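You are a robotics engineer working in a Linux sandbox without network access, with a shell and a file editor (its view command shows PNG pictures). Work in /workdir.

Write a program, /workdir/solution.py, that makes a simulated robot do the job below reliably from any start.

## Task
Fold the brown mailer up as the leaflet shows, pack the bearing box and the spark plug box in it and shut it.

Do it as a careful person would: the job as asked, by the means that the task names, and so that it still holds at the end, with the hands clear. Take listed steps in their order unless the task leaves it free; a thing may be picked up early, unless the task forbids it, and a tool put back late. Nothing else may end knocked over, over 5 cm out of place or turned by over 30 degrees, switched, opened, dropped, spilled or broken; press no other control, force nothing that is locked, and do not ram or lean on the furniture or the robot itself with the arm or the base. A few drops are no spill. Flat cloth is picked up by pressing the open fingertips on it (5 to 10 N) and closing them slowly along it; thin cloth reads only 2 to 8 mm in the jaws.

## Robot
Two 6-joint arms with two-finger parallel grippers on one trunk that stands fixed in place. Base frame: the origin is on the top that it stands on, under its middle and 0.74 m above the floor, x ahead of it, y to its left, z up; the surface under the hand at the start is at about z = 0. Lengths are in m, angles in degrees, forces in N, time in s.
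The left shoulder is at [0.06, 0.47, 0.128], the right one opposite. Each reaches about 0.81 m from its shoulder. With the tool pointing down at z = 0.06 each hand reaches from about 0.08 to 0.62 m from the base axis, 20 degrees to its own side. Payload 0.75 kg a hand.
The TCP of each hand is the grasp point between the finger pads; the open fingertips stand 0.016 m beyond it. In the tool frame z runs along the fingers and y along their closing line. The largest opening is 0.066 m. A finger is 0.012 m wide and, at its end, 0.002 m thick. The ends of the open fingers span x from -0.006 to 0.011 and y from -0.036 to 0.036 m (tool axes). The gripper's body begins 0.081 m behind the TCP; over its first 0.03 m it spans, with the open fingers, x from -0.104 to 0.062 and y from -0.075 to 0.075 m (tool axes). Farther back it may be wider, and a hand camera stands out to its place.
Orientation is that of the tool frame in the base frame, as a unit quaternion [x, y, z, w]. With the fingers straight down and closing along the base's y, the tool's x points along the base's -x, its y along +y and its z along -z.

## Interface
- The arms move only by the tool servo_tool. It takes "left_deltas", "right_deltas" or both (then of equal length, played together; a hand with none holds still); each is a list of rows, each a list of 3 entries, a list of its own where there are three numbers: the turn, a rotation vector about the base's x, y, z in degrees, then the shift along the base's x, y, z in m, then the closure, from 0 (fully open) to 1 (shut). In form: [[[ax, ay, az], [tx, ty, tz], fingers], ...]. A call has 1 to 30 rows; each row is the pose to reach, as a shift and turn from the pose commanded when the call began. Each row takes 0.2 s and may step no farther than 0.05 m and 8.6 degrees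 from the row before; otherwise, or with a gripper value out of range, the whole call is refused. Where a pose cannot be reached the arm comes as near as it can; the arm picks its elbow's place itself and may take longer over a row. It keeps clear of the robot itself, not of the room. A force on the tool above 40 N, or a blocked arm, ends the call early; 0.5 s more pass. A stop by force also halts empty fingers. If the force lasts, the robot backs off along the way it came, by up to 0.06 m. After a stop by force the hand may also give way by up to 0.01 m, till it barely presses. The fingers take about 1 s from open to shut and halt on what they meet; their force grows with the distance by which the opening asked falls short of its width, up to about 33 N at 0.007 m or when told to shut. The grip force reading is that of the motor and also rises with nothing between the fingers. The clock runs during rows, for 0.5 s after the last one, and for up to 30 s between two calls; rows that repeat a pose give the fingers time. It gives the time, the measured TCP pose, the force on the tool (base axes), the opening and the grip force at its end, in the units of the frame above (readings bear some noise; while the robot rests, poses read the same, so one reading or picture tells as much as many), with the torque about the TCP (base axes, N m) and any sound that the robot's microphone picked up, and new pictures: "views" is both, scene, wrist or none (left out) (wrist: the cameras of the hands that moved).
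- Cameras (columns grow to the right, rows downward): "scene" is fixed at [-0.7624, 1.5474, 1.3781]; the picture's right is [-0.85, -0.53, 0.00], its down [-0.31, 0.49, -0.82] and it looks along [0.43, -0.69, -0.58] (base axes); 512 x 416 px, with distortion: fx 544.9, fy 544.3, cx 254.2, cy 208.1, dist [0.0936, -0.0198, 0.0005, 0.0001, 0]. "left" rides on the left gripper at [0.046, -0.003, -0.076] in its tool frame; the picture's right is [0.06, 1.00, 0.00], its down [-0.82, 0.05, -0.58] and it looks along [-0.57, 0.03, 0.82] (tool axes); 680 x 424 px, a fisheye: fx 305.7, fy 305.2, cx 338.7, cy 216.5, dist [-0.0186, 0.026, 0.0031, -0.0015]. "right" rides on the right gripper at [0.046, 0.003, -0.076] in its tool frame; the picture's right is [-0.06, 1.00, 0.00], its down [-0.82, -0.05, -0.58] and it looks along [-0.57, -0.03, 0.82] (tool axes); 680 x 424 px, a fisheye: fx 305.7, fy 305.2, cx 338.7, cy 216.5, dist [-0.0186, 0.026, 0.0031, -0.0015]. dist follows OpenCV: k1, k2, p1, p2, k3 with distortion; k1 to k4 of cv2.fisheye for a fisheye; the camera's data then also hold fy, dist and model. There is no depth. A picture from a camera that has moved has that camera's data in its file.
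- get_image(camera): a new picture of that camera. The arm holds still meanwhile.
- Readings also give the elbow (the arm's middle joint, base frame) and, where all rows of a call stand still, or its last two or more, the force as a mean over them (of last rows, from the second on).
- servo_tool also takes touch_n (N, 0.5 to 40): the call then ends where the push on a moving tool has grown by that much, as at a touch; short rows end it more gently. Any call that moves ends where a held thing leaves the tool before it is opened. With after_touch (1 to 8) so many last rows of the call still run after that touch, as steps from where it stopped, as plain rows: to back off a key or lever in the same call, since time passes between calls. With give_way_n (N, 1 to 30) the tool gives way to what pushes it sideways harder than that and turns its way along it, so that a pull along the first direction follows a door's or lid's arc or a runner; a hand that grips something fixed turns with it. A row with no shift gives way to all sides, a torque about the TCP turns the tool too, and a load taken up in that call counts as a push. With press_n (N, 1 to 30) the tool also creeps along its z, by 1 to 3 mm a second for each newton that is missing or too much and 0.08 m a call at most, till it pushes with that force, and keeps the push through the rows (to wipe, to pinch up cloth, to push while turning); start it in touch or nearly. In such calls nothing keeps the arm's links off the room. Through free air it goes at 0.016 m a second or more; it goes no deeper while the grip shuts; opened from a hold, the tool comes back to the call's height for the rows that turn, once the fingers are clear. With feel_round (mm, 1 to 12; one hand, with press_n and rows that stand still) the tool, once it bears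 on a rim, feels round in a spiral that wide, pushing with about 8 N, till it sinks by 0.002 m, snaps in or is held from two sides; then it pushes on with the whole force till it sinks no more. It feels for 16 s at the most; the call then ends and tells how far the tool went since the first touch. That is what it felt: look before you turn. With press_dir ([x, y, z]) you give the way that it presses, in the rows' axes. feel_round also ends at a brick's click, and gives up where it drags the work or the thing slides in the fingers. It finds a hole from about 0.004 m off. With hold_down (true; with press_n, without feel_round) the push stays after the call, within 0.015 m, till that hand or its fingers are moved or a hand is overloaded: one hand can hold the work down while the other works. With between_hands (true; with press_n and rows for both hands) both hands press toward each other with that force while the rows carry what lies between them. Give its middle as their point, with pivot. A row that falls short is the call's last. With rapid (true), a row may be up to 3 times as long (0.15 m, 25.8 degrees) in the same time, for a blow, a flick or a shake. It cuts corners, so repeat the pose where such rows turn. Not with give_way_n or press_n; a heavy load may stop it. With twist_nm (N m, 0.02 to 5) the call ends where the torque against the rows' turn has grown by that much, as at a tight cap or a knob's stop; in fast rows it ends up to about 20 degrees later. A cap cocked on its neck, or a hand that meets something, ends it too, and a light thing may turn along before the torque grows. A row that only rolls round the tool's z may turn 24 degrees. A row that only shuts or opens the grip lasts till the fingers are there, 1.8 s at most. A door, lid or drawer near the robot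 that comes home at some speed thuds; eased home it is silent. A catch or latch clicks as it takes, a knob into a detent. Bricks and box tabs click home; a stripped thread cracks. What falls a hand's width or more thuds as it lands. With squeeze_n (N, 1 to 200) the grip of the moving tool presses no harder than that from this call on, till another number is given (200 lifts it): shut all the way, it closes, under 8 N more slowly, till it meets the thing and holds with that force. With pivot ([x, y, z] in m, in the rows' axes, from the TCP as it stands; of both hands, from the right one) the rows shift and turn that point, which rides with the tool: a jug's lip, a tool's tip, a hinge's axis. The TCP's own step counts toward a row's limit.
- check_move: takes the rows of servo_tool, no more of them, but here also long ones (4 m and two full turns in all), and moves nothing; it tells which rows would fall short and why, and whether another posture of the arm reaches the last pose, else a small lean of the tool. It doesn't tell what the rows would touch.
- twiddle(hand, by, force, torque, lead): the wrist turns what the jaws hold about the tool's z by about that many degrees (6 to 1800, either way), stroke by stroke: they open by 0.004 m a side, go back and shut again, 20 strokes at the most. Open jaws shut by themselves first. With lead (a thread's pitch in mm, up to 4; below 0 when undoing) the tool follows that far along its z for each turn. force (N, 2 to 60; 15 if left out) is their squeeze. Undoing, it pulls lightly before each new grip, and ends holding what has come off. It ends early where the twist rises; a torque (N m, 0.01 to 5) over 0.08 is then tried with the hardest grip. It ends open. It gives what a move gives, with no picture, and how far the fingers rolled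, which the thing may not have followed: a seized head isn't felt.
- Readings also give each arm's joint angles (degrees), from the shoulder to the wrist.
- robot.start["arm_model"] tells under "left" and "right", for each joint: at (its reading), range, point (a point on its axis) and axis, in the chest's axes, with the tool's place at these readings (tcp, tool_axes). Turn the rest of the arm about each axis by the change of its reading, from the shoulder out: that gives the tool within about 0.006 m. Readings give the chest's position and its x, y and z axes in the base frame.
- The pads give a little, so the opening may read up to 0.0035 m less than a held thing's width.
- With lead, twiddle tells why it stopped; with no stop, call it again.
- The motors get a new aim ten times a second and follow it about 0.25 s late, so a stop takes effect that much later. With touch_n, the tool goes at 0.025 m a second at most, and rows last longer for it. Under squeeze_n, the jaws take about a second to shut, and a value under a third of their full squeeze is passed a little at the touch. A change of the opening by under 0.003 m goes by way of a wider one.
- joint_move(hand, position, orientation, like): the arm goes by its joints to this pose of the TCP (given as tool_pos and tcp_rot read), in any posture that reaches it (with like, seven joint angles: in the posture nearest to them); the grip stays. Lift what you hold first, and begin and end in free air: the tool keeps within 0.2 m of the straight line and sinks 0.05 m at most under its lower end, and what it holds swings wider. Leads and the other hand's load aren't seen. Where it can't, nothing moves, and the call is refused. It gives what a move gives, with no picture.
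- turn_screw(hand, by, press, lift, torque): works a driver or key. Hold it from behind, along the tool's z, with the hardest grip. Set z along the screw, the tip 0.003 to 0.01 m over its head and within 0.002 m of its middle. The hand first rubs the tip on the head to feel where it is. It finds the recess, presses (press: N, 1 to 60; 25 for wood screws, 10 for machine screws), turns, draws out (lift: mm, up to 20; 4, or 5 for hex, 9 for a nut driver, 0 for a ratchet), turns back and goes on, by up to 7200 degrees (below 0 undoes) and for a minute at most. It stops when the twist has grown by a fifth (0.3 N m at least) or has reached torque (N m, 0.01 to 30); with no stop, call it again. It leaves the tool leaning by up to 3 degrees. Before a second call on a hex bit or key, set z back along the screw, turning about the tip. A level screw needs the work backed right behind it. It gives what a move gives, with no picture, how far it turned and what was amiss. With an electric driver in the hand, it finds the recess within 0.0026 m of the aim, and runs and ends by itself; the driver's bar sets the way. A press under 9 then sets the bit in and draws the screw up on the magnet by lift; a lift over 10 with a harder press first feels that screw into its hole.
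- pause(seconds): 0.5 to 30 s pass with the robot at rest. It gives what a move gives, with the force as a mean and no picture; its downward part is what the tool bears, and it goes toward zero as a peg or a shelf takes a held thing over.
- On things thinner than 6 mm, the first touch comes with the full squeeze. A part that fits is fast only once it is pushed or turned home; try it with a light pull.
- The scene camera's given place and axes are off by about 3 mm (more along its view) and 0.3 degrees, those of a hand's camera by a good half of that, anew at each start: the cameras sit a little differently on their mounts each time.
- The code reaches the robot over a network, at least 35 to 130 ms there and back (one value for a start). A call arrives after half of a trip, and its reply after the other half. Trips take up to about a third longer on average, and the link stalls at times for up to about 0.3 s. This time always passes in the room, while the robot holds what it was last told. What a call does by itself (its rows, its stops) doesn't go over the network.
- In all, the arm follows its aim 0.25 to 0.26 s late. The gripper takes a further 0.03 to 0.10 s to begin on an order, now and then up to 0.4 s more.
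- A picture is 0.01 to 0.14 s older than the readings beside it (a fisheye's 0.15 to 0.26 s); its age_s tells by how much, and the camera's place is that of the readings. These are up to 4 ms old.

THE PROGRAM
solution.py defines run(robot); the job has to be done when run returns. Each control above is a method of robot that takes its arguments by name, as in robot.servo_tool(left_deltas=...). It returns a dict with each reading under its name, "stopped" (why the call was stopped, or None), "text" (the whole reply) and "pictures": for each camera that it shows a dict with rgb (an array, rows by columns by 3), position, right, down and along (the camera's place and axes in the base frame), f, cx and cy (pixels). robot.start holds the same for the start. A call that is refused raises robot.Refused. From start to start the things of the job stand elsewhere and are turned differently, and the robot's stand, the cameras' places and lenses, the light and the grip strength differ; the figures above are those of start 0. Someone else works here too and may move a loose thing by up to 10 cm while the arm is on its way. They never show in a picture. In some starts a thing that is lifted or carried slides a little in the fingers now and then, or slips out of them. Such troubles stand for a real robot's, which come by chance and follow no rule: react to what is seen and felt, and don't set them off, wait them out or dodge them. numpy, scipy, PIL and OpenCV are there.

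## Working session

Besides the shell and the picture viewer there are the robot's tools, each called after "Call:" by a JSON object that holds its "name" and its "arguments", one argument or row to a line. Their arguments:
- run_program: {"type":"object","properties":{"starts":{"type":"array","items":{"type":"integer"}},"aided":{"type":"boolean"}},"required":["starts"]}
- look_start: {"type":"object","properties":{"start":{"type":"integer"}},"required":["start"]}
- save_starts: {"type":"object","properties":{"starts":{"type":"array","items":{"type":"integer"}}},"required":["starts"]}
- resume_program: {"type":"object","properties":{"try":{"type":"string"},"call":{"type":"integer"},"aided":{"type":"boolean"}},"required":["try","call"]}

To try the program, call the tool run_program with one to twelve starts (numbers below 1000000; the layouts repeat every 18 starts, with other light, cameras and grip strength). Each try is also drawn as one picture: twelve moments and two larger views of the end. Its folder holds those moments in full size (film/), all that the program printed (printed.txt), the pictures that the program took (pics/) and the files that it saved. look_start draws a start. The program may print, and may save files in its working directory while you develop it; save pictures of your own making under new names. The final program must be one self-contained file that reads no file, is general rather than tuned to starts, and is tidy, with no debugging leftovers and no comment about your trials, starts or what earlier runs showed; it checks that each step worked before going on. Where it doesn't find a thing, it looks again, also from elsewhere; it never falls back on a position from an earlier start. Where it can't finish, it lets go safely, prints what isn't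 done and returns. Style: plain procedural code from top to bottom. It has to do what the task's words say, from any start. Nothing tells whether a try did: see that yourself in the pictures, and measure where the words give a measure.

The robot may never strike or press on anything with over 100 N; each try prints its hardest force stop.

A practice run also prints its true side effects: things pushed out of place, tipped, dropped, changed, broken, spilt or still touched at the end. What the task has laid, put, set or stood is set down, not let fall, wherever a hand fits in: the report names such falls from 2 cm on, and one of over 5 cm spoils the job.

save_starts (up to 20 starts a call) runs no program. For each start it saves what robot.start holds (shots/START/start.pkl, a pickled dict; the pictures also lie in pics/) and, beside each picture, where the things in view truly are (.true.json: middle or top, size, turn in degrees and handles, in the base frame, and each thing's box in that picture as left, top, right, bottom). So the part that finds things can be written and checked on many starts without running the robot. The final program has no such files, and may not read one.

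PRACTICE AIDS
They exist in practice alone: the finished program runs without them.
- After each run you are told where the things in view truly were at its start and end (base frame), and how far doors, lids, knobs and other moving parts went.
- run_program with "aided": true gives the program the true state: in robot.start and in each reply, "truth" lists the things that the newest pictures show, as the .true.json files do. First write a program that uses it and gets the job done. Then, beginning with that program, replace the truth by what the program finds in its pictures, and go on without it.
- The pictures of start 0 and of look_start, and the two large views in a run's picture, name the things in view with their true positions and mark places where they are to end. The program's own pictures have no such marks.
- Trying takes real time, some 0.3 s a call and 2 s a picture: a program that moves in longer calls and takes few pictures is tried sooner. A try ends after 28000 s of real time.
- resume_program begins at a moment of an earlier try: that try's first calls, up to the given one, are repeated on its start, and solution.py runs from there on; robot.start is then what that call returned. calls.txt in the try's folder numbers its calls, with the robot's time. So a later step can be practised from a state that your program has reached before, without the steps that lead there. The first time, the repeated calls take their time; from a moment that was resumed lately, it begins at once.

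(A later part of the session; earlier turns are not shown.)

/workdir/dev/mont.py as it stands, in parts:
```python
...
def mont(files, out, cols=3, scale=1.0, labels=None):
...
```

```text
The mailer is folded, packed and shut.

start 75: the program ran to its end; ended at 1344 s after 517 calls; force stops 0; side effects: none; picture: runs/085_start75/film.png
truly, at the start (base frame, m): brown mailer middle [0.171, 0.003, 0.002], turned -102.0 degrees; bearing box middle [0.237, -0.275, 0.009], turned 0.0 degrees; brown mailer inside top [0.175, 0.003, 0.003], turned -102.0 degrees; spark plug box middle [0.206, 0.303, 0.011], turned 139.0 degrees; brown mailer right lid wing middle [0.32, -0.136, 0.002], turned to 0.0 degrees (shut 90.0, open 0.0); brown mailer lid middle [0.342, -0.033, 0.002], turned to -0.0 degrees (shut 90.0, open 0.0); brown mailer tuck flap middle [0.423, -0.051, 0.002], turned to -0.0 degrees (shut 90.0, open 0.0); brown mailer right back ear middle [0.232, -0.127, 0.002], turned to 0.0 degrees (shut 90.0, open 0.0); brown mailer back wall middle [0.257, -0.015, 0.002], turned to -0.0 degrees (shut 90.0, open 0.0); brown mailer left lid wing middle [0.364, 0.07, 0.002], turned to 0.0 degrees (shut 90.0, open 0.0); brown mailer left back ear middle [0.28, 0.098, 0.002], turned to 0.0 degrees (shut 90.0, open 0.0); mailer leaflet middle [0.55, -0.058, 0.133], turned -96.0 degrees; brown mailer left inner wall middle [0.212, 0.193, 0.002], turned to 0.0 degrees (shut 90.0, open 0.0); brown mailer left wall top middle [0.205, 0.16, 0.002], turned to 0.0 degrees (shut 90.0, open 0.0); brown mailer left outer wall middle [0.197, 0.126, 0.002], turned to -0.0 degrees (shut 90.0, open 0.0); brown mailer right outer wall middle [0.145, -0.119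, 0.002], turned to -0.0 degrees (shut 90.0, open 0.0)
truly, at the end (base frame, m): brown mailer left wall top middle [0.254, 0.097, 0.065], turned to 82.9 degrees (shut 90.0, open 0.0); brown mailer right wall top middle [0.253, -0.084, 0.065], turned to 84.4 degrees (shut 90.0, open 0.0); brown mailer left outer wall middle [0.254, 0.1, 0.033], turned to 89.6 degrees (shut 90.0, open 0.0); brown mailer left lid wing middle [0.255, 0.087, 0.039], turned to 94.0 degrees (shut 90.0, open 0.0); brown mailer left inner wall middle [0.254, 0.093, 0.034], turned to 96.4 degrees (shut 90.0, open 0.0); brown mailer right outer wall middle [0.253, -0.087, 0.033], turned to 89.6 degrees (shut 90.0, open 0.0); brown mailer right lid wing middle [0.254, -0.074, 0.039], turned to 93.9 degrees (shut 90.0, open 0.0); brown mailer right inner wall middle [0.253, -0.08, 0.034], turned to 94.9 degrees (shut 90.0, open 0.0); brown mailer lid middle [0.254, 0.007, 0.062], turned to 91.2 degrees (shut 90.0, open 0.0); brown mailer front wall middle [0.196, 0.007, 0.033], turned to 89.1 degrees (shut 90.0, open 0.0); brown mailer tuck flap middle [0.2, 0.007, 0.032], turned to 88.4 degrees (shut 90.0, open 0.0); brown mailer back wall middle [0.309, 0.006, 0.033], turned to 91.2 degrees (shut 90.0, open 0.0); mailer leaflet middle [0.55, -0.058, 0.133], turned -96.0 degrees
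truly, parts that move: brown mailer right lid wing turns from 90 (shut) to 0 (open) degrees: 0 at the start, 0 to 159.5 on the way, 93.9 at the end; brown mailer lid turns from 90 (shut) to 0 (open) degrees: -0 at the start, -12.6 to 92.1 on the way, 91.2 at the end; brown mailer tuck flap turns from 90 (shut) to 0 (open) degrees: -0 at the start, -2.5 to 120.4 on the way, 88.4 at the end; brown mailer right back ear turns from 90 (shut) to 0 (open) degrees: 0 at the start, -21.8 to 150.6 on the way, 89.5 at the end; brown mailer back wall turns from 90 (shut) to 0 (open) degrees: -0 at the start, -0 to 145.7 on the way, 91.2 at the end; brown mailer left lid wing turns from 90 (shut) to 0 (open) degrees: 0 at the start, -0.2 to 162.8 on the way, 94 at the end; brown mailer left back ear turns from 90 (shut) to 0 (open) degrees: 0 at the start, -21.8 to 151.7 on the way, 89.5 at the end; brown mailer left inner wall turns from 90 (shut) to 0 (open) degrees: 0 at the start, 0 to 101.3 on the way, 96.4 at the end
The mailer is folded, packed and shut.

start 76: the program ran to its end; ended at 1432 s after 541 calls; force stops 0; side effects: none; picture: runs/085_start76/film.png
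truly, at the start (base frame, m): brown mailer middle [0.175, 0.114, 0.002], turned 61.0 degrees; bearing box middle [0.279, 0.446, 0.009], turned -125.0 degrees; brown mailer inside top [0.172, 0.116, 0.003], turned 61.0 degrees; spark plug box middle [0.076, -0.227, 0.011], turned 62.0 degrees; brown mailer right inner wall middle [0.27, 0.283, 0.002], turned to 0.0 degrees (shut 90.0, open 0.0); brown mailer right wall top middle [0.254, 0.253, 0.002], turned to 0.0 degrees (shut 90.0, open 0.0); brown mailer right outer wall middle [0.236, 0.223, 0.002], turned to -0.0 degrees (shut 90.0, open 0.0); brown mailer right back ear middle [0.156, 0.257, 0.002], turned to 0.0 degrees (shut 90.0, open 0.0); brown mailer right front ear middle [0.307, 0.172, 0.002], turned to -0.0 degrees (shut 90.0, open 0.0)
truly, at the end (base frame, m): brown mailer left wall top middle [0.249, 0.089, 0.065], turned to 80.8 degrees (shut 90.0, open 0.0); brown mailer right wall top middle [0.252, -0.091, 0.065], turned to 85.1 degrees (shut 90.0, open 0.0); brown mailer left outer wall middle [0.249, 0.092, 0.033], turned to 89.6 degrees (shut 90.0, open 0.0); brown mailer left lid wing middle [0.25, 0.079, 0.039], turned to 94.8 degrees (shut 90.0, open 0.0); brown mailer left inner wall middle [0.249, 0.085, 0.035], turned to 98.4 degrees (shut 90.0, open 0.0); brown mailer right outer wall middle [0.252, -0.095, 0.033], turned to 89.6 degrees (shut 90.0, open 0.0); brown mailer right lid wing middle [0.253, -0.082, 0.039], turned to 93.3 degrees (shut 90.0, open 0.0); brown mailer right inner wall middle [0.252, -0.087, 0.034], turned to 94.2 degrees (shut 90.0, open 0.0); brown mailer lid middle [0.251, -0.001, 0.062], turned to 91.2 degrees (shut 90.0, open 0.0); brown mailer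 front wall middle [0.194, -0.002, 0.033], turned to 89.1 degrees (shut 90.0, open 0.0); brown mailer tuck flap middle [0.197, -0.002, 0.032], turned to 88.4 degrees (shut 90.0, open 0.0); brown mailer back wall middle [0.306, 0.0, 0.033], turned to 91.2 degrees (shut 90.0, open 0.0)
truly, parts that move: brown mailer right inner wall turns from 90 (shut) to 0 (open) degrees: 0 at the start, 0 to 101.2 on the way, 94.2 at the end; brown mailer right wall top turns from 90 (shut) to 0 (open) degrees: 0 at the start, -0.5 to 98.2 on the way, 85.1 at the end; brown mailer right outer wall turns from 90 (shut) to 0 (open) degrees: -0 at the start, -0.1 to 90.5 on the way, 89.6 at the end; brown mailer right back ear turns from 90 (shut) to 0 (open) degrees: 0 at the start, -22.8 to 150.8 on the way, 89.5 at the end; brown mailer right front ear turns from 90 (shut) to 0 (open) degrees: -0 at the start, -25.6 to 152.9 on the way, 89.5 at the end; brown mailer back wall turns from 90 (shut) to 0 (open) degrees: -0 at the start, -0 to 146 on the way, 91.2 at the end; brown mailer lid turns from 90 (shut) to 0 (open) degrees: -0 at the start, -12.3 to 91.9 on the way, 91.2 at the end; brown mailer front wall turns from 90 (shut) to 0 (open) degrees: 0 at the start, 0 to 145.7 on the way, 89.1 at the end
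The mailer is folded, packed and shut.

start 77: the program ran to its end; ended at 1532 s after 586 calls; force stops 0; side effects: none; picture: runs/085_start77/film.png
truly, at the start (base frame, m): brown mailer middle [0.139, -0.062, 0.002], turned 87.0 degrees; bearing box middle [-0.002, 0.259, 0.009], turned -26.0 degrees; brown mailer inside top [0.135, -0.062, 0.003], turned 87.0 degrees; spark plug box middle [0.313, -0.268, 0.011], turned -79.0 degrees; brown mailer right front ear middle [0.232, 0.048, 0.002], turned to -0.0 degrees (shut 90.0, open 0.0); brown mailer front wall middle [0.227, -0.067, 0.002], turned to 0.0 degrees (shut 90.0, open 0.0); brown mailer left front ear middle [0.219, -0.182, 0.002], turned to -0.0 degrees (shut 90.0, open 0.0); brown mailer right outer wall middle [0.146, 0.063, 0.002], turned to -0.0 degrees (shut 90.0, open 0.0); brown mailer right wall top middle [0.148, 0.097, 0.002], turned to 0.0 degrees (shut 90.0, open 0.0); brown mailer right inner wall middle [0.149, 0.132, 0.002], turned to 0.0 degrees (shut 90.0, open 0.0); brown mailer left wall top middle [0.13, -0.222, 0.002], turned to 0.0 degrees (shut 90.0, open 0.0); brown mailer left outer wall middle [0.132, -0.187, 0.002], turned to -0.0 degrees (shut 90.0, open 0.0); brown mailer left inner wall middle [0.128, -0.256, 0.002], turned to 0.0 degrees (shut 90.0, open 0.0); brown mailer back wall middle [0.051, -0.057, 0.002], turned to -0.0 degrees (shut 90.0, open 0.0); brown mailer left back ear middle [0.046, -0.172, 0.002], turned to 0.0 degrees (shut 90.0, open 0.0); brown mailer lid middle [-0.035, -0.053, 0.002], turned to -0.0 degrees (shut 90.0, open 0.0)
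truly, at the end (base frame, m): brown mailer left wall top middle [0.248, 0.098, 0.065], turned to 80.7 degrees (shut 90.0, open 0.0); brown mailer right wall top middle [0.25, -0.082, 0.065], turned to 84.2 degrees (shut 90.0, open 0.0); brown mailer left outer wall middle [0.248, 0.101, 0.033], turned to 89.6 degrees (shut 90.0, open 0.0); brown mailer left lid wing middle [0.25, 0.088, 0.039], turned to 93.1 degrees (shut 90.0, open 0.0); brown mailer left inner wall middle [0.248, 0.094, 0.035], turned to 98.6 degrees (shut 90.0, open 0.0); brown mailer right outer wall middle [0.25, -0.086, 0.033], turned to 89.6 degrees (shut 90.0, open 0.0); brown mailer right lid wing middle [0.252, -0.073, 0.039], turned to 93.8 degrees (shut 90.0, open 0.0); brown mailer right inner wall middle [0.25, -0.079, 0.034], turned to 95.1 degrees (shut 90.0, open 0.0); brown mailer lid middle [0.25, 0.008, 0.062], turned to 92.1 degrees (shut 90.0, open 0.0); brown mailer front wall middle [0.192, 0.007, 0.033], turned to 89.1 degrees (shut 90.0, open 0.0); brown mailer tuck flap middle [0.196, 0.007, 0.032], turned to 87.4 degrees (shut 90.0, open 0.0); brown mailer back wall middle [0.306, 0.009, 0.033], turned to 90.2 degrees (shut 90.0, open 0.0)
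truly, parts that move: brown mailer right front ear turns from 90 (shut) to 0 (open) degrees: -0 at the start, -22.8 to 151.9 on the way, 89.5 at the end; brown mailer front wall turns from 90 (shut) to 0 (open) degrees: 0 at the start, 0 to 144.6 on the way, 89.1 at the end; brown mailer left front ear turns from 90 (shut) to 0 (open) degrees: -0 at the start, -22.8 to 152.5 on the way, 89.5 at the end; brown mailer right outer wall turns from 90 (shut) to 0 (open) degrees: -0 at the start, -0.1 to 90.6 on the way, 89.6 at the end; brown mailer right wall top turns from 90 (shut) to 0 (open) degrees: 0 at the start, -0.4 to 98.4 on the way, 84.2 at the end; brown mailer right inner wall turns from 90 (shut) to 0 (open) degrees: 0 at the start, 0 to 99.6 on the way, 95.1 at the end; brown mailer left wall top turns from 90 (shut) to 0 (open) degrees: 0 at the start, -0.4 to 97.7 on the way, 80.7 at the end; brown mailer left outer wall turns from 90 (shut) to 0 (open) degrees: -0 at the start, -0.1 to 90.5 on the way, 89.6 at the end
The mailer is folded, packed and shut.

start 78: the program ran to its end; ended at 1460 s after 541 calls; force stops 0; side effects: none; picture: runs/085_start78/film.png
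truly, at the start (base frame, m): brown mailer middle [0.172, -0.004, 0.002], turned 59.0 degrees; bearing box middle [0.088, 0.333, 0.009], turned -26.0 degrees; brown mailer inside top [0.168, -0.002, 0.003], turned 59.0 degrees; spark plug box middle [0.18, -0.264, 0.011], turned 101.0 degrees; brown mailer right inner wall middle [0.27, 0.163, 0.002], turned to 0.0 degrees (shut 90.0, open 0.0); brown mailer front wall middle [0.247, -0.048, 0.002], turned to 0.0 degrees (shut 90.0, open 0.0); brown mailer right wall top middle [0.253, 0.134, 0.002], turned to 0.0 degrees (shut 90.0, open 0.0); brown mailer left front ear middle [0.188, -0.147, 0.002], turned to -0.0 degrees (shut 90.0, open 0.0); brown mailer right front ear middle [0.305, 0.051, 0.002], turned to -0.0 degrees (shut 90.0, open 0.0); brown mailer right outer wall middle [0.235, 0.104, 0.002], turned to -0.0 degrees (shut 90.0, open 0.0); brown mailer left outer wall middle [0.108, -0.111, 0.002], turned to -0.0 degrees (shut 90.0, open 0.0); brown mailer right back ear middle [0.156, 0.139, 0.002], turned to 0.0 degrees (shut 90.0, open 0.0); brown mailer left wall top middle [0.09, -0.141, 0.002], turned to 0.0 degrees (shut 90.0, open 0.0); brown mailer left inner wall middle [0.073, -0.171, 0.002], turned to 0.0 degrees (shut 90.0, open 0.0); brown mailer back wall middle [0.096, 0.041, 0.002], turned to -0.0 degrees (shut 90.0, open 0.0); brown mailer left back ear middle [0.039, -0.059, 0.002], turned to 0.0 degrees (shut 90.0, open 0.0)
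truly, at the end (base frame, m): brown mailer left wall top middle [0.246, 0.099, 0.065], turned to 82.9 degrees (shut 90.0, open 0.0); brown mailer right wall top middle [0.248, -0.082, 0.065], turned to 82.3 degrees (shut 90.0, open 0.0); brown mailer left outer wall middle [0.246, 0.102, 0.033], turned to 89.6 degrees (shut 90.0, open 0.0); brown mailer left lid wing middle [0.247, 0.088, 0.039], turned to 95.2 degrees (shut 90.0, open 0.0); brown mailer left inner wall middle [0.246, 0.095, 0.034], turned to 96.4 degrees (shut 90.0, open 0.0); brown mailer right outer wall middle [0.249, -0.085, 0.033], turned to 89.6 degrees (shut 90.0, open 0.0); brown mailer right lid wing middle [0.249, -0.073, 0.039], turned to 90.9 degrees (shut 90.0, open 0.0); brown mailer right inner wall middle [0.248, -0.078, 0.034], turned to 97.0 degrees (shut 90.0, open 0.0); brown mailer lid middle [0.248, 0.008, 0.062], turned to 91.2 degrees (shut 90.0, open 0.0); brown mailer front wall middle [0.19, 0.008, 0.033], turned to 89.1 degrees (shut 90.0, open 0.0); brown mailer tuck flap middle [0.193, 0.008, 0.032], turned to 88.3 degrees (shut 90.0, open 0.0); brown mailer back wall middle [0.303, 0.009, 0.033], turned to 91.1 degrees (shut 90.0, open 0.0)
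truly, parts that move: brown mailer right inner wall turns from 90 (shut) to 0 (open) degrees: 0 at the start, 0 to 109.9 on the way, 97 at the end; brown mailer front wall turns from 90 (shut) to 0 (open) degrees: 0 at the start, 0 to 146.7 on the way, 89.1 at the end; brown mailer right wall top turns from 90 (shut) to 0 (open) degrees: 0 at the start, -0.5 to 98.2 on the way, 82.3 at the end; brown mailer left front ear turns from 90 (shut) to 0 (open) degrees: -0 at the start, -27.9 to 152.4 on the way, 89.5 at the end; brown mailer right front ear turns from 90 (shut) to 0 (open) degrees: -0 at the start, -27.9 to 153.1 on the way, 89.5 at the end; brown mailer right outer wall turns from 90 (shut) to 0 (open) degrees: -0 at the start, -0.1 to 90.5 on the way, 89.6 at the end; brown mailer left outer wall turns from 90 (shut) to 0 (open) degrees: -0 at the start, -0.1 to 90.5 on the way, 89.6 at the end; brown mailer right back ear turns from 90 (shut) to 0 (open) degrees: 0 at the start, -21 to 150.3 on the way, 89.5 at the end
The mailer is folded, packed and shut.

start 79: the program ran to its end; ended at 1400 s after 542 calls; force stops 0; side effects: none; picture: runs/085_start79/film.png
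truly, at the start (base frame, m): brown mailer middle [0.175, 0.055, 0.002], turned 107.0 degrees; bearing box middle [0.296, 0.347, 0.009], turned -43.0 degrees; brown mailer inside top [0.171, 0.053, 0.003], turned 107.0 degrees; spark plug box middle [0.167, -0.367, 0.011], turned 121.0 degrees; brown mailer left front ear middle [0.291, -0.03, 0.002], turned to -0.0 degrees (shut 90.0, open 0.0); brown mailer left wall top middle [0.222, -0.098, 0.002], turned to 0.0 degrees (shut 90.0, open 0.0); brown mailer left inner wall middle [0.232, -0.131, 0.002], turned to 0.0 degrees (shut 90.0, open 0.0); brown mailer left outer wall middle [0.211, -0.065, 0.002], turned to -0.0 degrees (shut 90.0, open 0.0); brown mailer right front ear middle [0.224, 0.19, 0.002], turned to -0.0 degrees (shut 90.0, open 0.0); brown mailer front wall middle [0.259, 0.08, 0.002], turned to 0.0 degrees (shut 90.0, open 0.0); brown mailer left back ear middle [0.126, -0.081, 0.002], turned to 0.0 degrees (shut 90.0, open 0.0); brown mailer right outer wall middle [0.138, 0.174, 0.002], turned to -0.0 degrees (shut 90.0, open 0.0); brown mailer right wall top middle [0.128, 0.207, 0.002], turned to 0.0 degrees (shut 90.0, open 0.0); brown mailer right inner wall middle [0.118, 0.24, 0.002], turned to 0.0 degrees (shut 90.0, open 0.0); brown mailer back wall middle [0.09, 0.029, 0.002], turned to -0.0 degrees (shut 90.0, open 0.0); brown mailer left lid wing middle [0.038, -0.097, 0.002], turned to 0.0 degrees (shut 90.0, open 0.0)
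truly, at the end (base frame, m): brown mailer left wall top middle [0.251, 0.108, 0.065], turned to 85.4 degrees (shut 90.0, open 0.0); brown mailer right wall top middle [0.254, -0.072, 0.065], turned to 77.4 degrees (shut 90.0, open 0.0); brown mailer left outer wall middle [0.25, 0.111, 0.033], turned to 89.6 degrees (shut 90.0, open 0.0); brown mailer left lid wing middle [0.252, 0.098, 0.039], turned to 94.3 degrees (shut 90.0, open 0.0); brown mailer left inner wall middle [0.251, 0.104, 0.034], turned to 93.9 degrees (shut 90.0, open 0.0); brown mailer right outer wall middle [0.255, -0.076, 0.033], turned to 89.7 degrees (shut 90.0, open 0.0); brown mailer right inner wall middle [0.254, -0.069, 0.035], turned to 101.8 degrees (shut 90.0, open 0.0); brown mailer right lid wing middle [0.255, -0.063, 0.039], turned to 93.6 degrees (shut 90.0, open 0.0); brown mailer lid middle [0.253, 0.018, 0.062], turned to 91.3 degrees (shut 90.0, open 0.0); brown mailer front wall middle [0.196, 0.017, 0.033], turned to 89.1 degrees (shut 90.0, open 0.0); brown mailer tuck flap middle [0.199, 0.017, 0.032], turned to 88.3 degrees (shut 90.0, open 0.0); brown mailer back wall middle [0.308, 0.019, 0.033], turned to 91.1 degrees (shut 90.0, open 0.0); mailer leaflet middle [-0.225, 0.053, 0.133], turned 78.0 degrees
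truly, parts that move: brown mailer left front ear turns from 90 (shut) to 0 (open) degrees: -0 at the start, -28.5 to 151.8 on the way, 89.5 at the end; brown mailer left wall top turns from 90 (shut) to 0 (open) degrees: 0 at the start, -0.5 to 95.7 on the way, 85.4 at the end; brown mailer left inner wall turns from 90 (shut) to 0 (open) degrees: 0 at the start, 0 to 100.9 on the way, 93.9 at the end; brown mailer left outer wall turns from 90 (shut) to 0 (open) degrees: -0 at the start, -0.1 to 90.5 on the way, 89.6 at the end; brown mailer right front ear turns from 90 (shut) to 0 (open) degrees: -0 at the start, -28.5 to 152.5 on the way, 89.5 at the end; brown mailer front wall turns from 90 (shut) to 0 (open) degrees: 0 at the start, 0 to 147.2 on the way, 89.1 at the end; brown mailer left back ear turns from 90 (shut) to 0 (open) degrees: 0 at the start, -22.9 to 150.9 on the way, 89.5 at the end; brown mailer right outer wall turns from 90 (shut) to 0 (open) degrees: -0 at the start, -0.1 to 90.4 on the way, 89.7 at the end
The mailer is folded, packed and shut.

start 80: the program ran to its end; ended at 1452 s after 557 calls; force stops 0; side effects: none; picture: runs/085_start80/film.png
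truly, at the start (base frame, m): brown mailer middle [0.155, -0.017, 0.002], turned 119.0 degrees; bearing box middle [0.186, 0.308, 0.009], turned 11.0 degrees; brown mailer inside top [0.151, -0.019, 0.003], turned 119.0 degrees; spark plug box middle [0.136, -0.276, 0.011], turned 136.0 degrees; brown mailer left inner wall middle [0.25, -0.186, 0.002], turned to 0.0 degrees (shut 90.0, open 0.0); brown mailer left wall top middle [0.233, -0.156, 0.002], turned to 0.0 degrees (shut 90.0, open 0.0); brown mailer left front ear middle [0.287, -0.075, 0.002], turned to -0.0 degrees (shut 90.0, open 0.0); brown mailer left outer wall middle [0.216, -0.126, 0.002], turned to -0.0 degrees (shut 90.0, open 0.0); brown mailer front wall middle [0.231, 0.026, 0.002], turned to 0.0 degrees (shut 90.0, open 0.0); brown mailer right front ear middle [0.173, 0.126, 0.002], turned to -0.0 degrees (shut 90.0, open 0.0); brown mailer left back ear middle [0.136, -0.16, 0.002], turned to 0.0 degrees (shut 90.0, open 0.0); brown mailer right outer wall middle [0.093, 0.092, 0.002], turned to -0.0 degrees (shut 90.0, open 0.0); brown mailer right wall top middle [0.076, 0.122, 0.002], turned to 0.0 degrees (shut 90.0, open 0.0); brown mailer left lid wing middle [0.054, -0.195, 0.002], turned to 0.0 degrees (shut 90.0, open 0.0); brown mailer back wall middle [0.078, -0.06, 0.002], turned to -0.0 degrees (shut 90.0, open 0.0); brown mailer right inner wall middle [0.059, 0.152, 0.002], turned to 0.0 degrees (shut 90.0, open 0.0)
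truly, at the end (base frame, m): brown mailer left wall top middle [0.246, 0.101, 0.065], turned to 83.1 degrees (shut 90.0, open 0.0); brown mailer right wall top middle [0.247, -0.08, 0.065], turned to 83.7 degrees (shut 90.0, open 0.0); brown mailer left outer wall middle [0.246, 0.104, 0.033], turned to 89.6 degrees (shut 90.0, open 0.0); brown mailer left lid wing middle [0.247, 0.091, 0.039], turned to 93.5 degrees (shut 90.0, open 0.0); brown mailer left inner wall middle [0.246, 0.097, 0.034], turned to 96.2 degrees (shut 90.0, open 0.0); brown mailer right outer wall middle [0.247, -0.083, 0.033], turned to 89.6 degrees (shut 90.0, open 0.0); brown mailer right lid wing middle [0.248, -0.07, 0.039], turned to 94.5 degrees (shut 90.0, open 0.0); brown mailer right inner wall middle [0.247, -0.076, 0.034], turned to 95.6 degrees (shut 90.0, open 0.0); brown mailer lid middle [0.247, 0.011, 0.062], turned to 91.4 degrees (shut 90.0, open 0.0); brown mailer front wall middle [0.189, 0.01, 0.033], turned to 89.1 degrees (shut 90.0, open 0.0); brown mailer tuck flap middle [0.192, 0.01, 0.032], turned to 88.2 degrees (shut 90.0, open 0.0); brown mailer back wall middle [0.302, 0.011, 0.033], turned to 90.9 degrees (shut 90.0, open 0.0)
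truly, parts that move: brown mailer left inner wall turns from 90 (shut) to 0 (open) degrees: 0 at the start, 0 to 102.3 on the way, 96.2 at the end; brown mailer left wall top turns from 90 (shut) to 0 (open) degrees: 0 at the start, -0.4 to 97.8 on the way, 83.1 at the end; brown mailer left front ear turns from 90 (shut) to 0 (open) degrees: -0 at the start, -27.9 to 151.4 on the way, 89.5 at the end; brown mailer left outer wall turns from 90 (shut) to 0 (open) degrees: -0 at the start, -0.1 to 90.5 on the way, 89.6 at the end; brown mailer front wall turns from 90 (shut) to 0 (open) degrees: 0 at the start, 0 to 147.1 on the way, 89.1 at the end; brown mailer right front ear turns from 90 (shut) to 0 (open) degrees: -0 at the start, -27.9 to 154.5 on the way, 89.5 at the end; brown mailer left back ear turns from 90 (shut) to 0 (open) degrees: 0 at the start, -23.6 to 149.8 on the way, 89.5 at the end; brown mailer right outer wall turns from 90 (shut) to 0 (open) degrees: -0 at the start, -0.1 to 90.5 on the way, 89.6 at the end
The mailer is folded, packed and shut.

start 81: the program ran to its end; ended at 1315 s after 494 calls; force stops 0; side effects: none; picture: runs/085_start81/film.png
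truly, at the start (base frame, m): brown mailer middle [0.174, -0.046, 0.002], turned -61.0 degrees; bearing box middle [0.195, -0.375, 0.009], turned 102.0 degrees; brown mailer inside top [0.178, -0.044, 0.003], turned -61.0 degrees; spark plug box middle [0.26, 0.358, 0.011], turned -71.0 degrees; brown mailer lid middle [0.327, 0.039, 0.002], turned to -0.0 degrees (shut 90.0, open 0.0); brown mailer tuck flap middle [0.399, 0.079, 0.002], turned to -0.0 degrees (shut 90.0, open 0.0); brown mailer left lid wing middle [0.276, 0.131, 0.002], turned to 0.0 degrees (shut 90.0, open 0.0); brown mailer back wall middle [0.251, -0.003, 0.002], turned to -0.0 degrees (shut 90.0, open 0.0); brown mailer right lid wing middle [0.378, -0.053, 0.002], turned to 0.0 degrees (shut 90.0, open 0.0); brown mailer left back ear middle [0.194, 0.096, 0.002], turned to 0.0 degrees (shut 90.0, open 0.0); brown mailer right back ear middle [0.306, -0.105, 0.002], turned to 0.0 degrees (shut 90.0, open 0.0); mailer leaflet middle [0.575, -0.063, 0.133], turned -98.0 degrees; brown mailer right inner wall middle [0.268, -0.216, 0.002], turned to 0.0 degrees (shut 90.0, open 0.0); brown mailer right wall top middle [0.252, -0.186, 0.002], turned to 0.0 degrees (shut 90.0, open 0.0); brown mailer left outer wall middle [0.114, 0.063, 0.002], turned to -0.0 degrees (shut 90.0, open 0.0); brown mailer right outer wall middle [0.235, -0.155, 0.002], turned to -0.0 degrees (shut 90.0, open 0.0)
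truly, at the end (base frame, m): brown mailer left wall top middle [0.249, 0.095, 0.065], turned to 85.0 degrees (shut 90.0, open 0.0); brown mailer right wall top middle [0.249, -0.085, 0.065], turned to 84.9 degrees (shut 90.0, open 0.0); brown mailer left outer wall middle [0.249, 0.099, 0.033], turned to 89.6 degrees (shut 90.0, open 0.0); brown mailer left lid wing middle [0.25, 0.085, 0.039], turned to 93.9 degrees (shut 90.0, open 0.0); brown mailer left inner wall middle [0.249, 0.091, 0.034], turned to 94.3 degrees (shut 90.0, open 0.0); brown mailer right outer wall middle [0.249, -0.089, 0.033], turned to 89.6 degrees (shut 90.0, open 0.0); brown mailer right lid wing middle [0.25, -0.075, 0.039], turned to 93.7 degrees (shut 90.0, open 0.0); brown mailer right inner wall middle [0.249, -0.081, 0.034], turned to 94.4 degrees (shut 90.0, open 0.0); brown mailer lid middle [0.25, 0.005, 0.062], turned to 91.6 degrees (shut 90.0, open 0.0); brown mailer front wall middle [0.192, 0.005, 0.033], turned to 89.1 degrees (shut 90.0, open 0.0); brown mailer tuck flap middle [0.195, 0.005, 0.032], turned to 88.0 degrees (shut 90.0, open 0.0); brown mailer back wall middle [0.305, 0.005, 0.033], turned to 90.8 degrees (shut 90.0, open 0.0); mailer leaflet middle [0.575, -0.063, 0.133], turned -98.0 degrees
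truly, parts that move: brown mailer lid turns from 90 (shut) to 0 (open) degrees: -0 at the start, -11.2 to 91.7 on the way, 91.6 at the end; brown mailer tuck flap turns from 90 (shut) to 0 (open) degrees: -0 at the start, -1 to 114.6 on the way, 88 at the end; brown mailer left lid wing turns from 90 (shut) to 0 (open) degrees: 0 at the start, -0.1 to 159.6 on the way, 93.9 at the end; brown mailer back wall turns from 90 (shut) to 0 (open) degrees: -0 at the start, -0 to 145.1 on the way, 90.8 at the end; brown mailer right lid wing turns from 90 (shut) to 0 (open) degrees: 0 at the start, 0 to 162.9 on the way, 93.7 at the end; brown mailer left back ear turns from 90 (shut) to 0 (open) degrees: 0 at the start, -20.4 to 150.1 on the way, 89.5 at the end; brown mailer right back ear turns from 90 (shut) to 0 (open) degrees: 0 at the start, -20.4 to 150.1 on the way, 89.5 at the end; brown mailer right inner wall turns from 90 (shut) to 0 (open) degrees: 0 at the start, 0 to 98.1 on the way, 94.4 at the end
The mailer is folded, packed and shut.

start 82: the program ran to its end; ended at 1485 s after 581 calls; force stops 0; side effects: none; picture: runs/085_start82/film.png
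truly, at the start (base frame, m): brown mailer middle [0.207, 0.04, 0.002], turned 102.0 degrees; brown mailer inside top [0.203, 0.039, 0.003], turned 102.0 degrees; spark plug box middle [0.027, -0.297, 0.011], turned 36.0 degrees; brown mailer left front ear middle [0.316, -0.054, 0.002], turned to -0.0 degrees (shut 90.0, open 0.0); brown mailer left inner wall middle [0.249, -0.15, 0.002], turned to 0.0 degrees (shut 90.0, open 0.0); brown mailer left wall top middle [0.241, -0.117, 0.002], turned to 0.0 degrees (shut 90.0, open 0.0); brown mailer left outer wall middle [0.234, -0.082, 0.002], turned to -0.0 degrees (shut 90.0, open 0.0); brown mailer front wall middle [0.293, 0.058, 0.002], turned to 0.0 degrees (shut 90.0, open 0.0); brown mailer left back ear middle [0.147, -0.091, 0.002], turned to 0.0 degrees (shut 90.0, open 0.0); brown mailer right front ear middle [0.267, 0.17, 0.002], turned to -0.0 degrees (shut 90.0, open 0.0); brown mailer right inner wall middle [0.165, 0.229, 0.002], turned to 0.0 degrees (shut 90.0, open 0.0); brown mailer back wall middle [0.121, 0.021, 0.002], turned to -0.0 degrees (shut 90.0, open 0.0); brown mailer right wall top middle [0.173, 0.196, 0.002], turned to 0.0 degrees (shut 90.0, open 0.0); brown mailer right outer wall middle [0.18, 0.162, 0.002], turned to -0.0 degrees (shut 90.0, open 0.0); brown mailer left lid wing middle [0.059, -0.101, 0.002], turned to 0.0 degrees (shut 90.0, open 0.0); brown mailer lid middle [0.037, 0.002, 0.002], turned to -0.0 degrees (shut 90.0, open 0.0)
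truly, at the end (base frame, m): brown mailer left wall top middle [0.256, 0.102, 0.065], turned to 80.7 degrees (shut 90.0, open 0.0); brown mailer right wall top middle [0.249, -0.078, 0.065], turned to 81.6 degrees (shut 90.0, open 0.0); brown mailer left outer wall middle [0.256, 0.106, 0.033], turned to 89.6 degrees (shut 90.0, open 0.0); brown mailer left lid wing middle [0.257, 0.093, 0.039], turned to 93.0 degrees (shut 90.0, open 0.0); brown mailer left inner wall middle [0.256, 0.099, 0.035], turned to 98.6 degrees (shut 90.0, open 0.0); brown mailer right outer wall middle [0.249, -0.081, 0.033], turned to 89.6 degrees (shut 90.0, open 0.0); brown mailer right lid wing middle [0.25, -0.068, 0.039], turned to 93.5 degrees (shut 90.0, open 0.0); brown mailer right inner wall middle [0.249, -0.074, 0.035], turned to 97.7 degrees (shut 90.0, open 0.0); brown mailer lid middle [0.253, 0.012, 0.062], turned to 91.1 degrees (shut 90.0, open 0.0); brown mailer front wall middle [0.196, 0.015, 0.033], turned to 89.1 degrees (shut 90.0, open 0.0); brown mailer tuck flap middle [0.199, 0.014, 0.032], turned to 88.5 degrees (shut 90.0, open 0.0); brown mailer back wall middle [0.309, 0.01, 0.033], turned to 91.2 degrees (shut 90.0, open 0.0)
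truly, parts that move: brown mailer left front ear turns from 90 (shut) to 0 (open) degrees: -0 at the start, -28.9 to 150.5 on the way, 89.5 at the end; brown mailer left inner wall turns from 90 (shut) to 0 (open) degrees: 0 at the start, 0 to 108.5 on the way, 98.6 at the end; brown mailer left wall top turns from 90 (shut) to 0 (open) degrees: 0 at the start, -0.5 to 97.4 on the way, 80.7 at the end; brown mailer left outer wall turns from 90 (shut) to 0 (open) degrees: -0 at the start, -0.2 to 90.5 on the way, 89.6 at the end; brown mailer front wall turns from 90 (shut) to 0 (open) degrees: 0 at the start, 0 to 147.3 on the way, 89.1 at the end; brown mailer left back ear turns from 90 (shut) to 0 (open) degrees: 0 at the start, -21.8 to 150.6 on the way, 89.5 at the end; brown mailer right front ear turns from 90 (shut) to 0 (open) degrees: -0 at the start, -28.9 to 153.4 on the way, 89.5 at the end; brown mailer right inner wall turns from 90 (shut) to 0 (open) degrees: 0 at the start, 0 to 106.3 on the way, 97.7 at the end
The mailer is folded, packed and shut.

start 83: the program ran to its end; ended at 1478 s after 561 calls; force stops 0; side effects: none; picture: runs/085_start83/film.png
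truly, at the start (base frame, m): brown mailer middle [0.195, 0.028, 0.002], turned 83.0 degrees; bearing box middle [0.089, 0.263, 0.009], turned 71.0 degrees; brown mailer inside top [0.191, 0.028, 0.003], turned 83.0 degrees; spark plug box middle [0.094, -0.316, 0.011], turned 31.0 degrees; brown mailer left front ear middle [0.266, -0.097, 0.002], turned to -0.0 degrees (shut 90.0, open 0.0); brown mailer right front ear middle [0.295, 0.131, 0.002], turned to -0.0 degrees (shut 90.0, open 0.0); brown mailer front wall middle [0.282, 0.017, 0.002], turned to 0.0 degrees (shut 90.0, open 0.0); brown mailer right inner wall middle [0.219, 0.221, 0.002], turned to 0.0 degrees (shut 90.0, open 0.0); brown mailer left outer wall middle [0.179, -0.096, 0.002], turned to -0.0 degrees (shut 90.0, open 0.0); brown mailer right wall top middle [0.215, 0.187, 0.002], turned to 0.0 degrees (shut 90.0, open 0.0); brown mailer left wall top middle [0.175, -0.131, 0.002], turned to 0.0 degrees (shut 90.0, open 0.0); brown mailer right outer wall middle [0.211, 0.152, 0.002], turned to -0.0 degrees (shut 90.0, open 0.0); brown mailer left inner wall middle [0.17, -0.165, 0.002], turned to 0.0 degrees (shut 90.0, open 0.0); brown mailer left back ear middle [0.095, -0.075, 0.002], turned to 0.0 degrees (shut 90.0, open 0.0); brown mailer back wall middle [0.108, 0.039, 0.002], turned to -0.0 degrees (shut 90.0, open 0.0); brown mailer left lid wing middle [0.008, -0.054, 0.002], turned to 0.0 degrees (shut 90.0, open 0.0)
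truly, at the end (base frame, m): brown mailer left wall top middle [0.248, 0.094, 0.065], turned to 82.6 degrees (shut 90.0, open 0.0); brown mailer right wall top middle [0.245, -0.087, 0.065], turned to 79.0 degrees (shut 90.0, open 0.0); brown mailer left outer wall middle [0.248, 0.097, 0.033], turned to 89.6 degrees (shut 90.0, open 0.0); brown mailer left lid wing middle [0.249, 0.084, 0.039], turned to 94.5 degrees (shut 90.0, open 0.0); brown mailer left inner wall middle [0.248, 0.09, 0.034], turned to 96.7 degrees (shut 90.0, open 0.0); brown mailer right outer wall middle [0.245, -0.09, 0.033], turned to 89.7 degrees (shut 90.0, open 0.0); brown mailer right lid wing middle [0.246, -0.077, 0.039], turned to 94.4 degrees (shut 90.0, open 0.0); brown mailer right inner wall middle [0.245, -0.083, 0.035], turned to 100.3 degrees (shut 90.0, open 0.0); brown mailer lid middle [0.247, 0.003, 0.062], turned to 91.5 degrees (shut 90.0, open 0.0); brown mailer front wall middle [0.189, 0.004, 0.033], turned to 89.1 degrees (shut 90.0, open 0.0); brown mailer tuck flap middle [0.193, 0.004, 0.032], turned to 88.1 degrees (shut 90.0, open 0.0); brown mailer back wall middle [0.302, 0.003, 0.033], turned to 90.8 degrees (shut 90.0, open 0.0)
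truly, parts that move: brown mailer left front ear turns from 90 (shut) to 0 (open) degrees: -0 at the start, -29.2 to 152.3 on the way, 89.5 at the end; brown mailer right front ear turns from 90 (shut) to 0 (open) degrees: -0 at the start, -29.2 to 152.2 on the way, 89.5 at the end; brown mailer front wall turns from 90 (shut) to 0 (open) degrees: 0 at the start, 0 to 147.4 on the way, 89.1 at the end; brown mailer right inner wall turns from 90 (shut) to 0 (open) degrees: 0 at the start, 0 to 110.1 on the way, 100.3 at the end; brown mailer left outer wall turns from 90 (shut) to 0 (open) degrees: -0 at the start, -0.9 to 90.4 on the way, 89.6 at the end; brown mailer right wall top turns from 90 (shut) to 0 (open) degrees: 0 at the start, -0.2 to 88.9 on the way, 79 at the end; brown mailer left wall top turns from 90 (shut) to 0 (open) degrees: 0 at the start, -0.4 to 98.1 on the way, 82.6 at the end; brown mailer right outer wall turns from 90 (shut) to 0 (open) degrees: -0 at the start, -0.2 to 90.4 on the way, 89.7 at the end
The mailer is folded, packed and shut.
```

View /workdir/runs/085_start79/film.png

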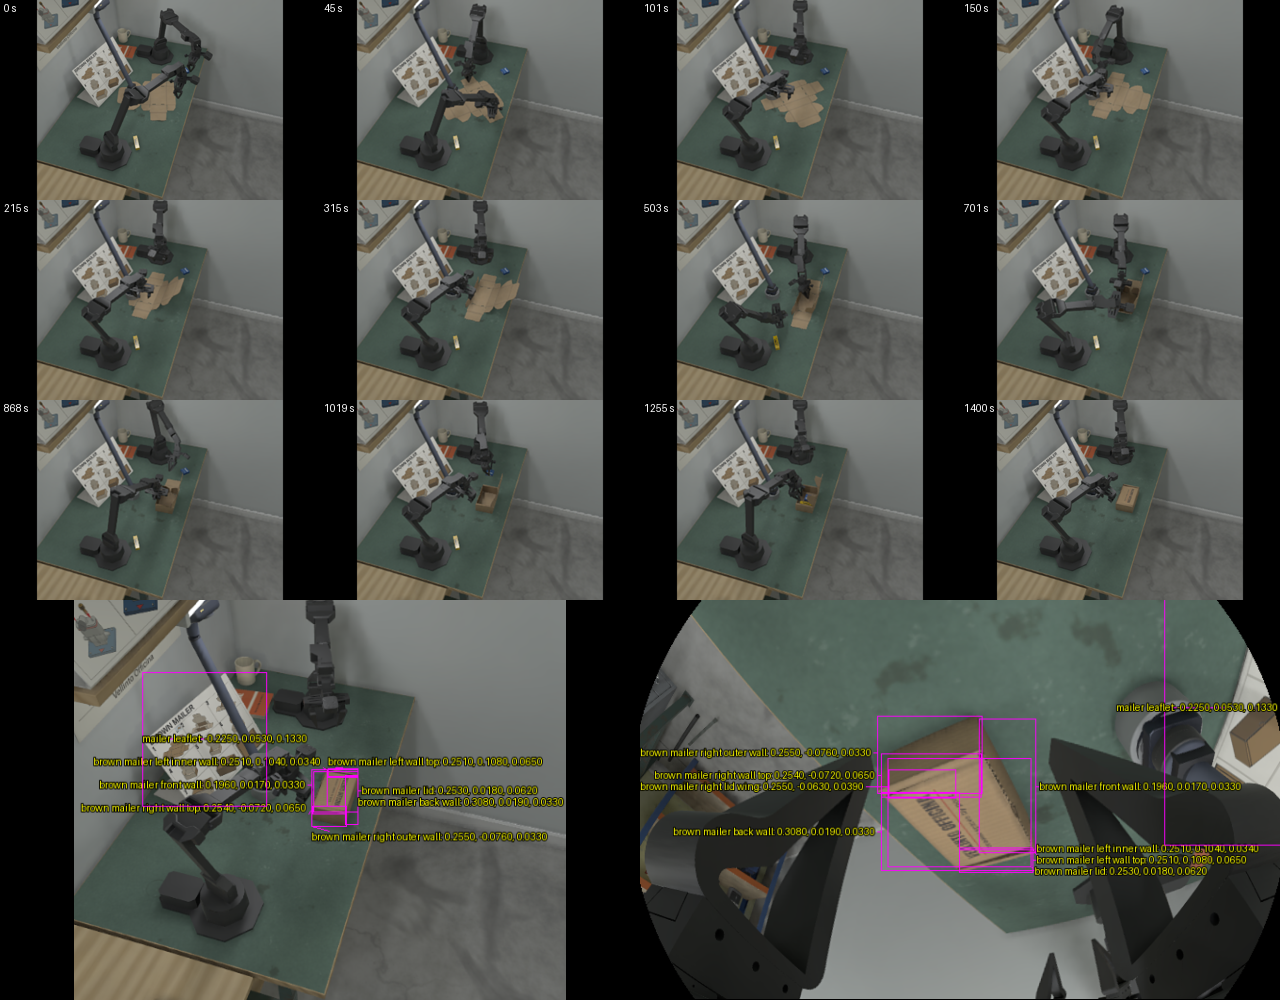

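```bash
cd /workdir; ls runs/085_start79 runs/085_start79/film; ls runs/085_start79/pics | tail -20; cat dev/mont.py; tail -5 runs/085_start79/calls.txt
```

```text
runs/085_start79:
calls.txt
film
film.png
pics
printed.txt
solution.py

runs/085_start79/film:
00_0s.png
01_45s.png
02_101s.png
03_150s.png
04_215s.png
05_315s.png
06_503s.png
07_701s.png
08_868s.png
09_1019s.png
10_1255s.png
11_1400s.png
516_left.json
516_left.png
517_right.json
517_right.png
539_left.json
539_left.png
540_right.json
540_right.png
557_left.json
557_left.png
558_right.json
558_right.png
576_left.json
576_left.png
577_right.json
577_right.png
600_left.json
600_left.png
601_right.json
601_right.png
import sys, cv2, numpy as np
def mont(files, out, cols=3, scale=1.0, labels=None):
    ims=[cv2.imread(f) if isinstance(f,str) else f for f in files]
    h=max(i.shape[0] for i in ims); w=max(i.shape[1] for i in ims)
    rows=(len(ims)+cols-1)//cols
    M=np.zeros((rows*h,cols*w,3),np.uint8)
    for k,i in enumerate(ims):
        i=i.copy()
        lab = labels[k] if labels else (files[k].split('/')[-1] if isinstance(files[k],str) else str(k))
        cv2.putText(i,lab,(4,14),cv2.FONT_HERSHEY_SIMPLEX,0.5,(0,255,255),1)
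        M[k//cols*h:k//cols*h+i.shape[0],k%cols*w:k%cols*w+i.shape[1]]=i
    if scale!=1: M=cv2.resize(M,None,fx=scale,fy=scale,interpolation=cv2.INTER_AREA if scale<1 else cv2.INTER_CUBIC)
    cv2.imwrite(out,M)
if __name__=='__main__':
    mont(sys.argv[4:],sys.argv[1],int(sys.argv[2]),float(sys.argv[3]))
538 1393.9 s servo_tool
539 1395.9 s servo_tool
540 1399.9 s servo_tool
541 1399.9 s get_image
542 1400.0 s get_image
```

```bash
cd /workdir; cat > dev/ends.py <<'E'
import sys,glob,cv2,numpy as np
sys.path.insert(0,'dev'); from mont import mont
ims=[];labs=[]
for d in sorted(glob.glob(f'runs/{sys.argv[1]}_start*')):
    p=sorted(glob.glob(d+'/pics/*.png'),key=lambda f:int(f.split('/')[-1].split('_')[0]))
    for f in (p[-4],p[-2]):
        i=cv2.imread(f)[60:330,190:490]; ims.append(i); labs.append(d.split('_')[-1])
mont(ims,'view/ends.png',6,0.85,labs)
E
python3 dev/ends.py 085; cat runs/085_start*/printed.txt | sort | uniq -c
```

```text
     12 The mailer is folded, packed and shut.
```

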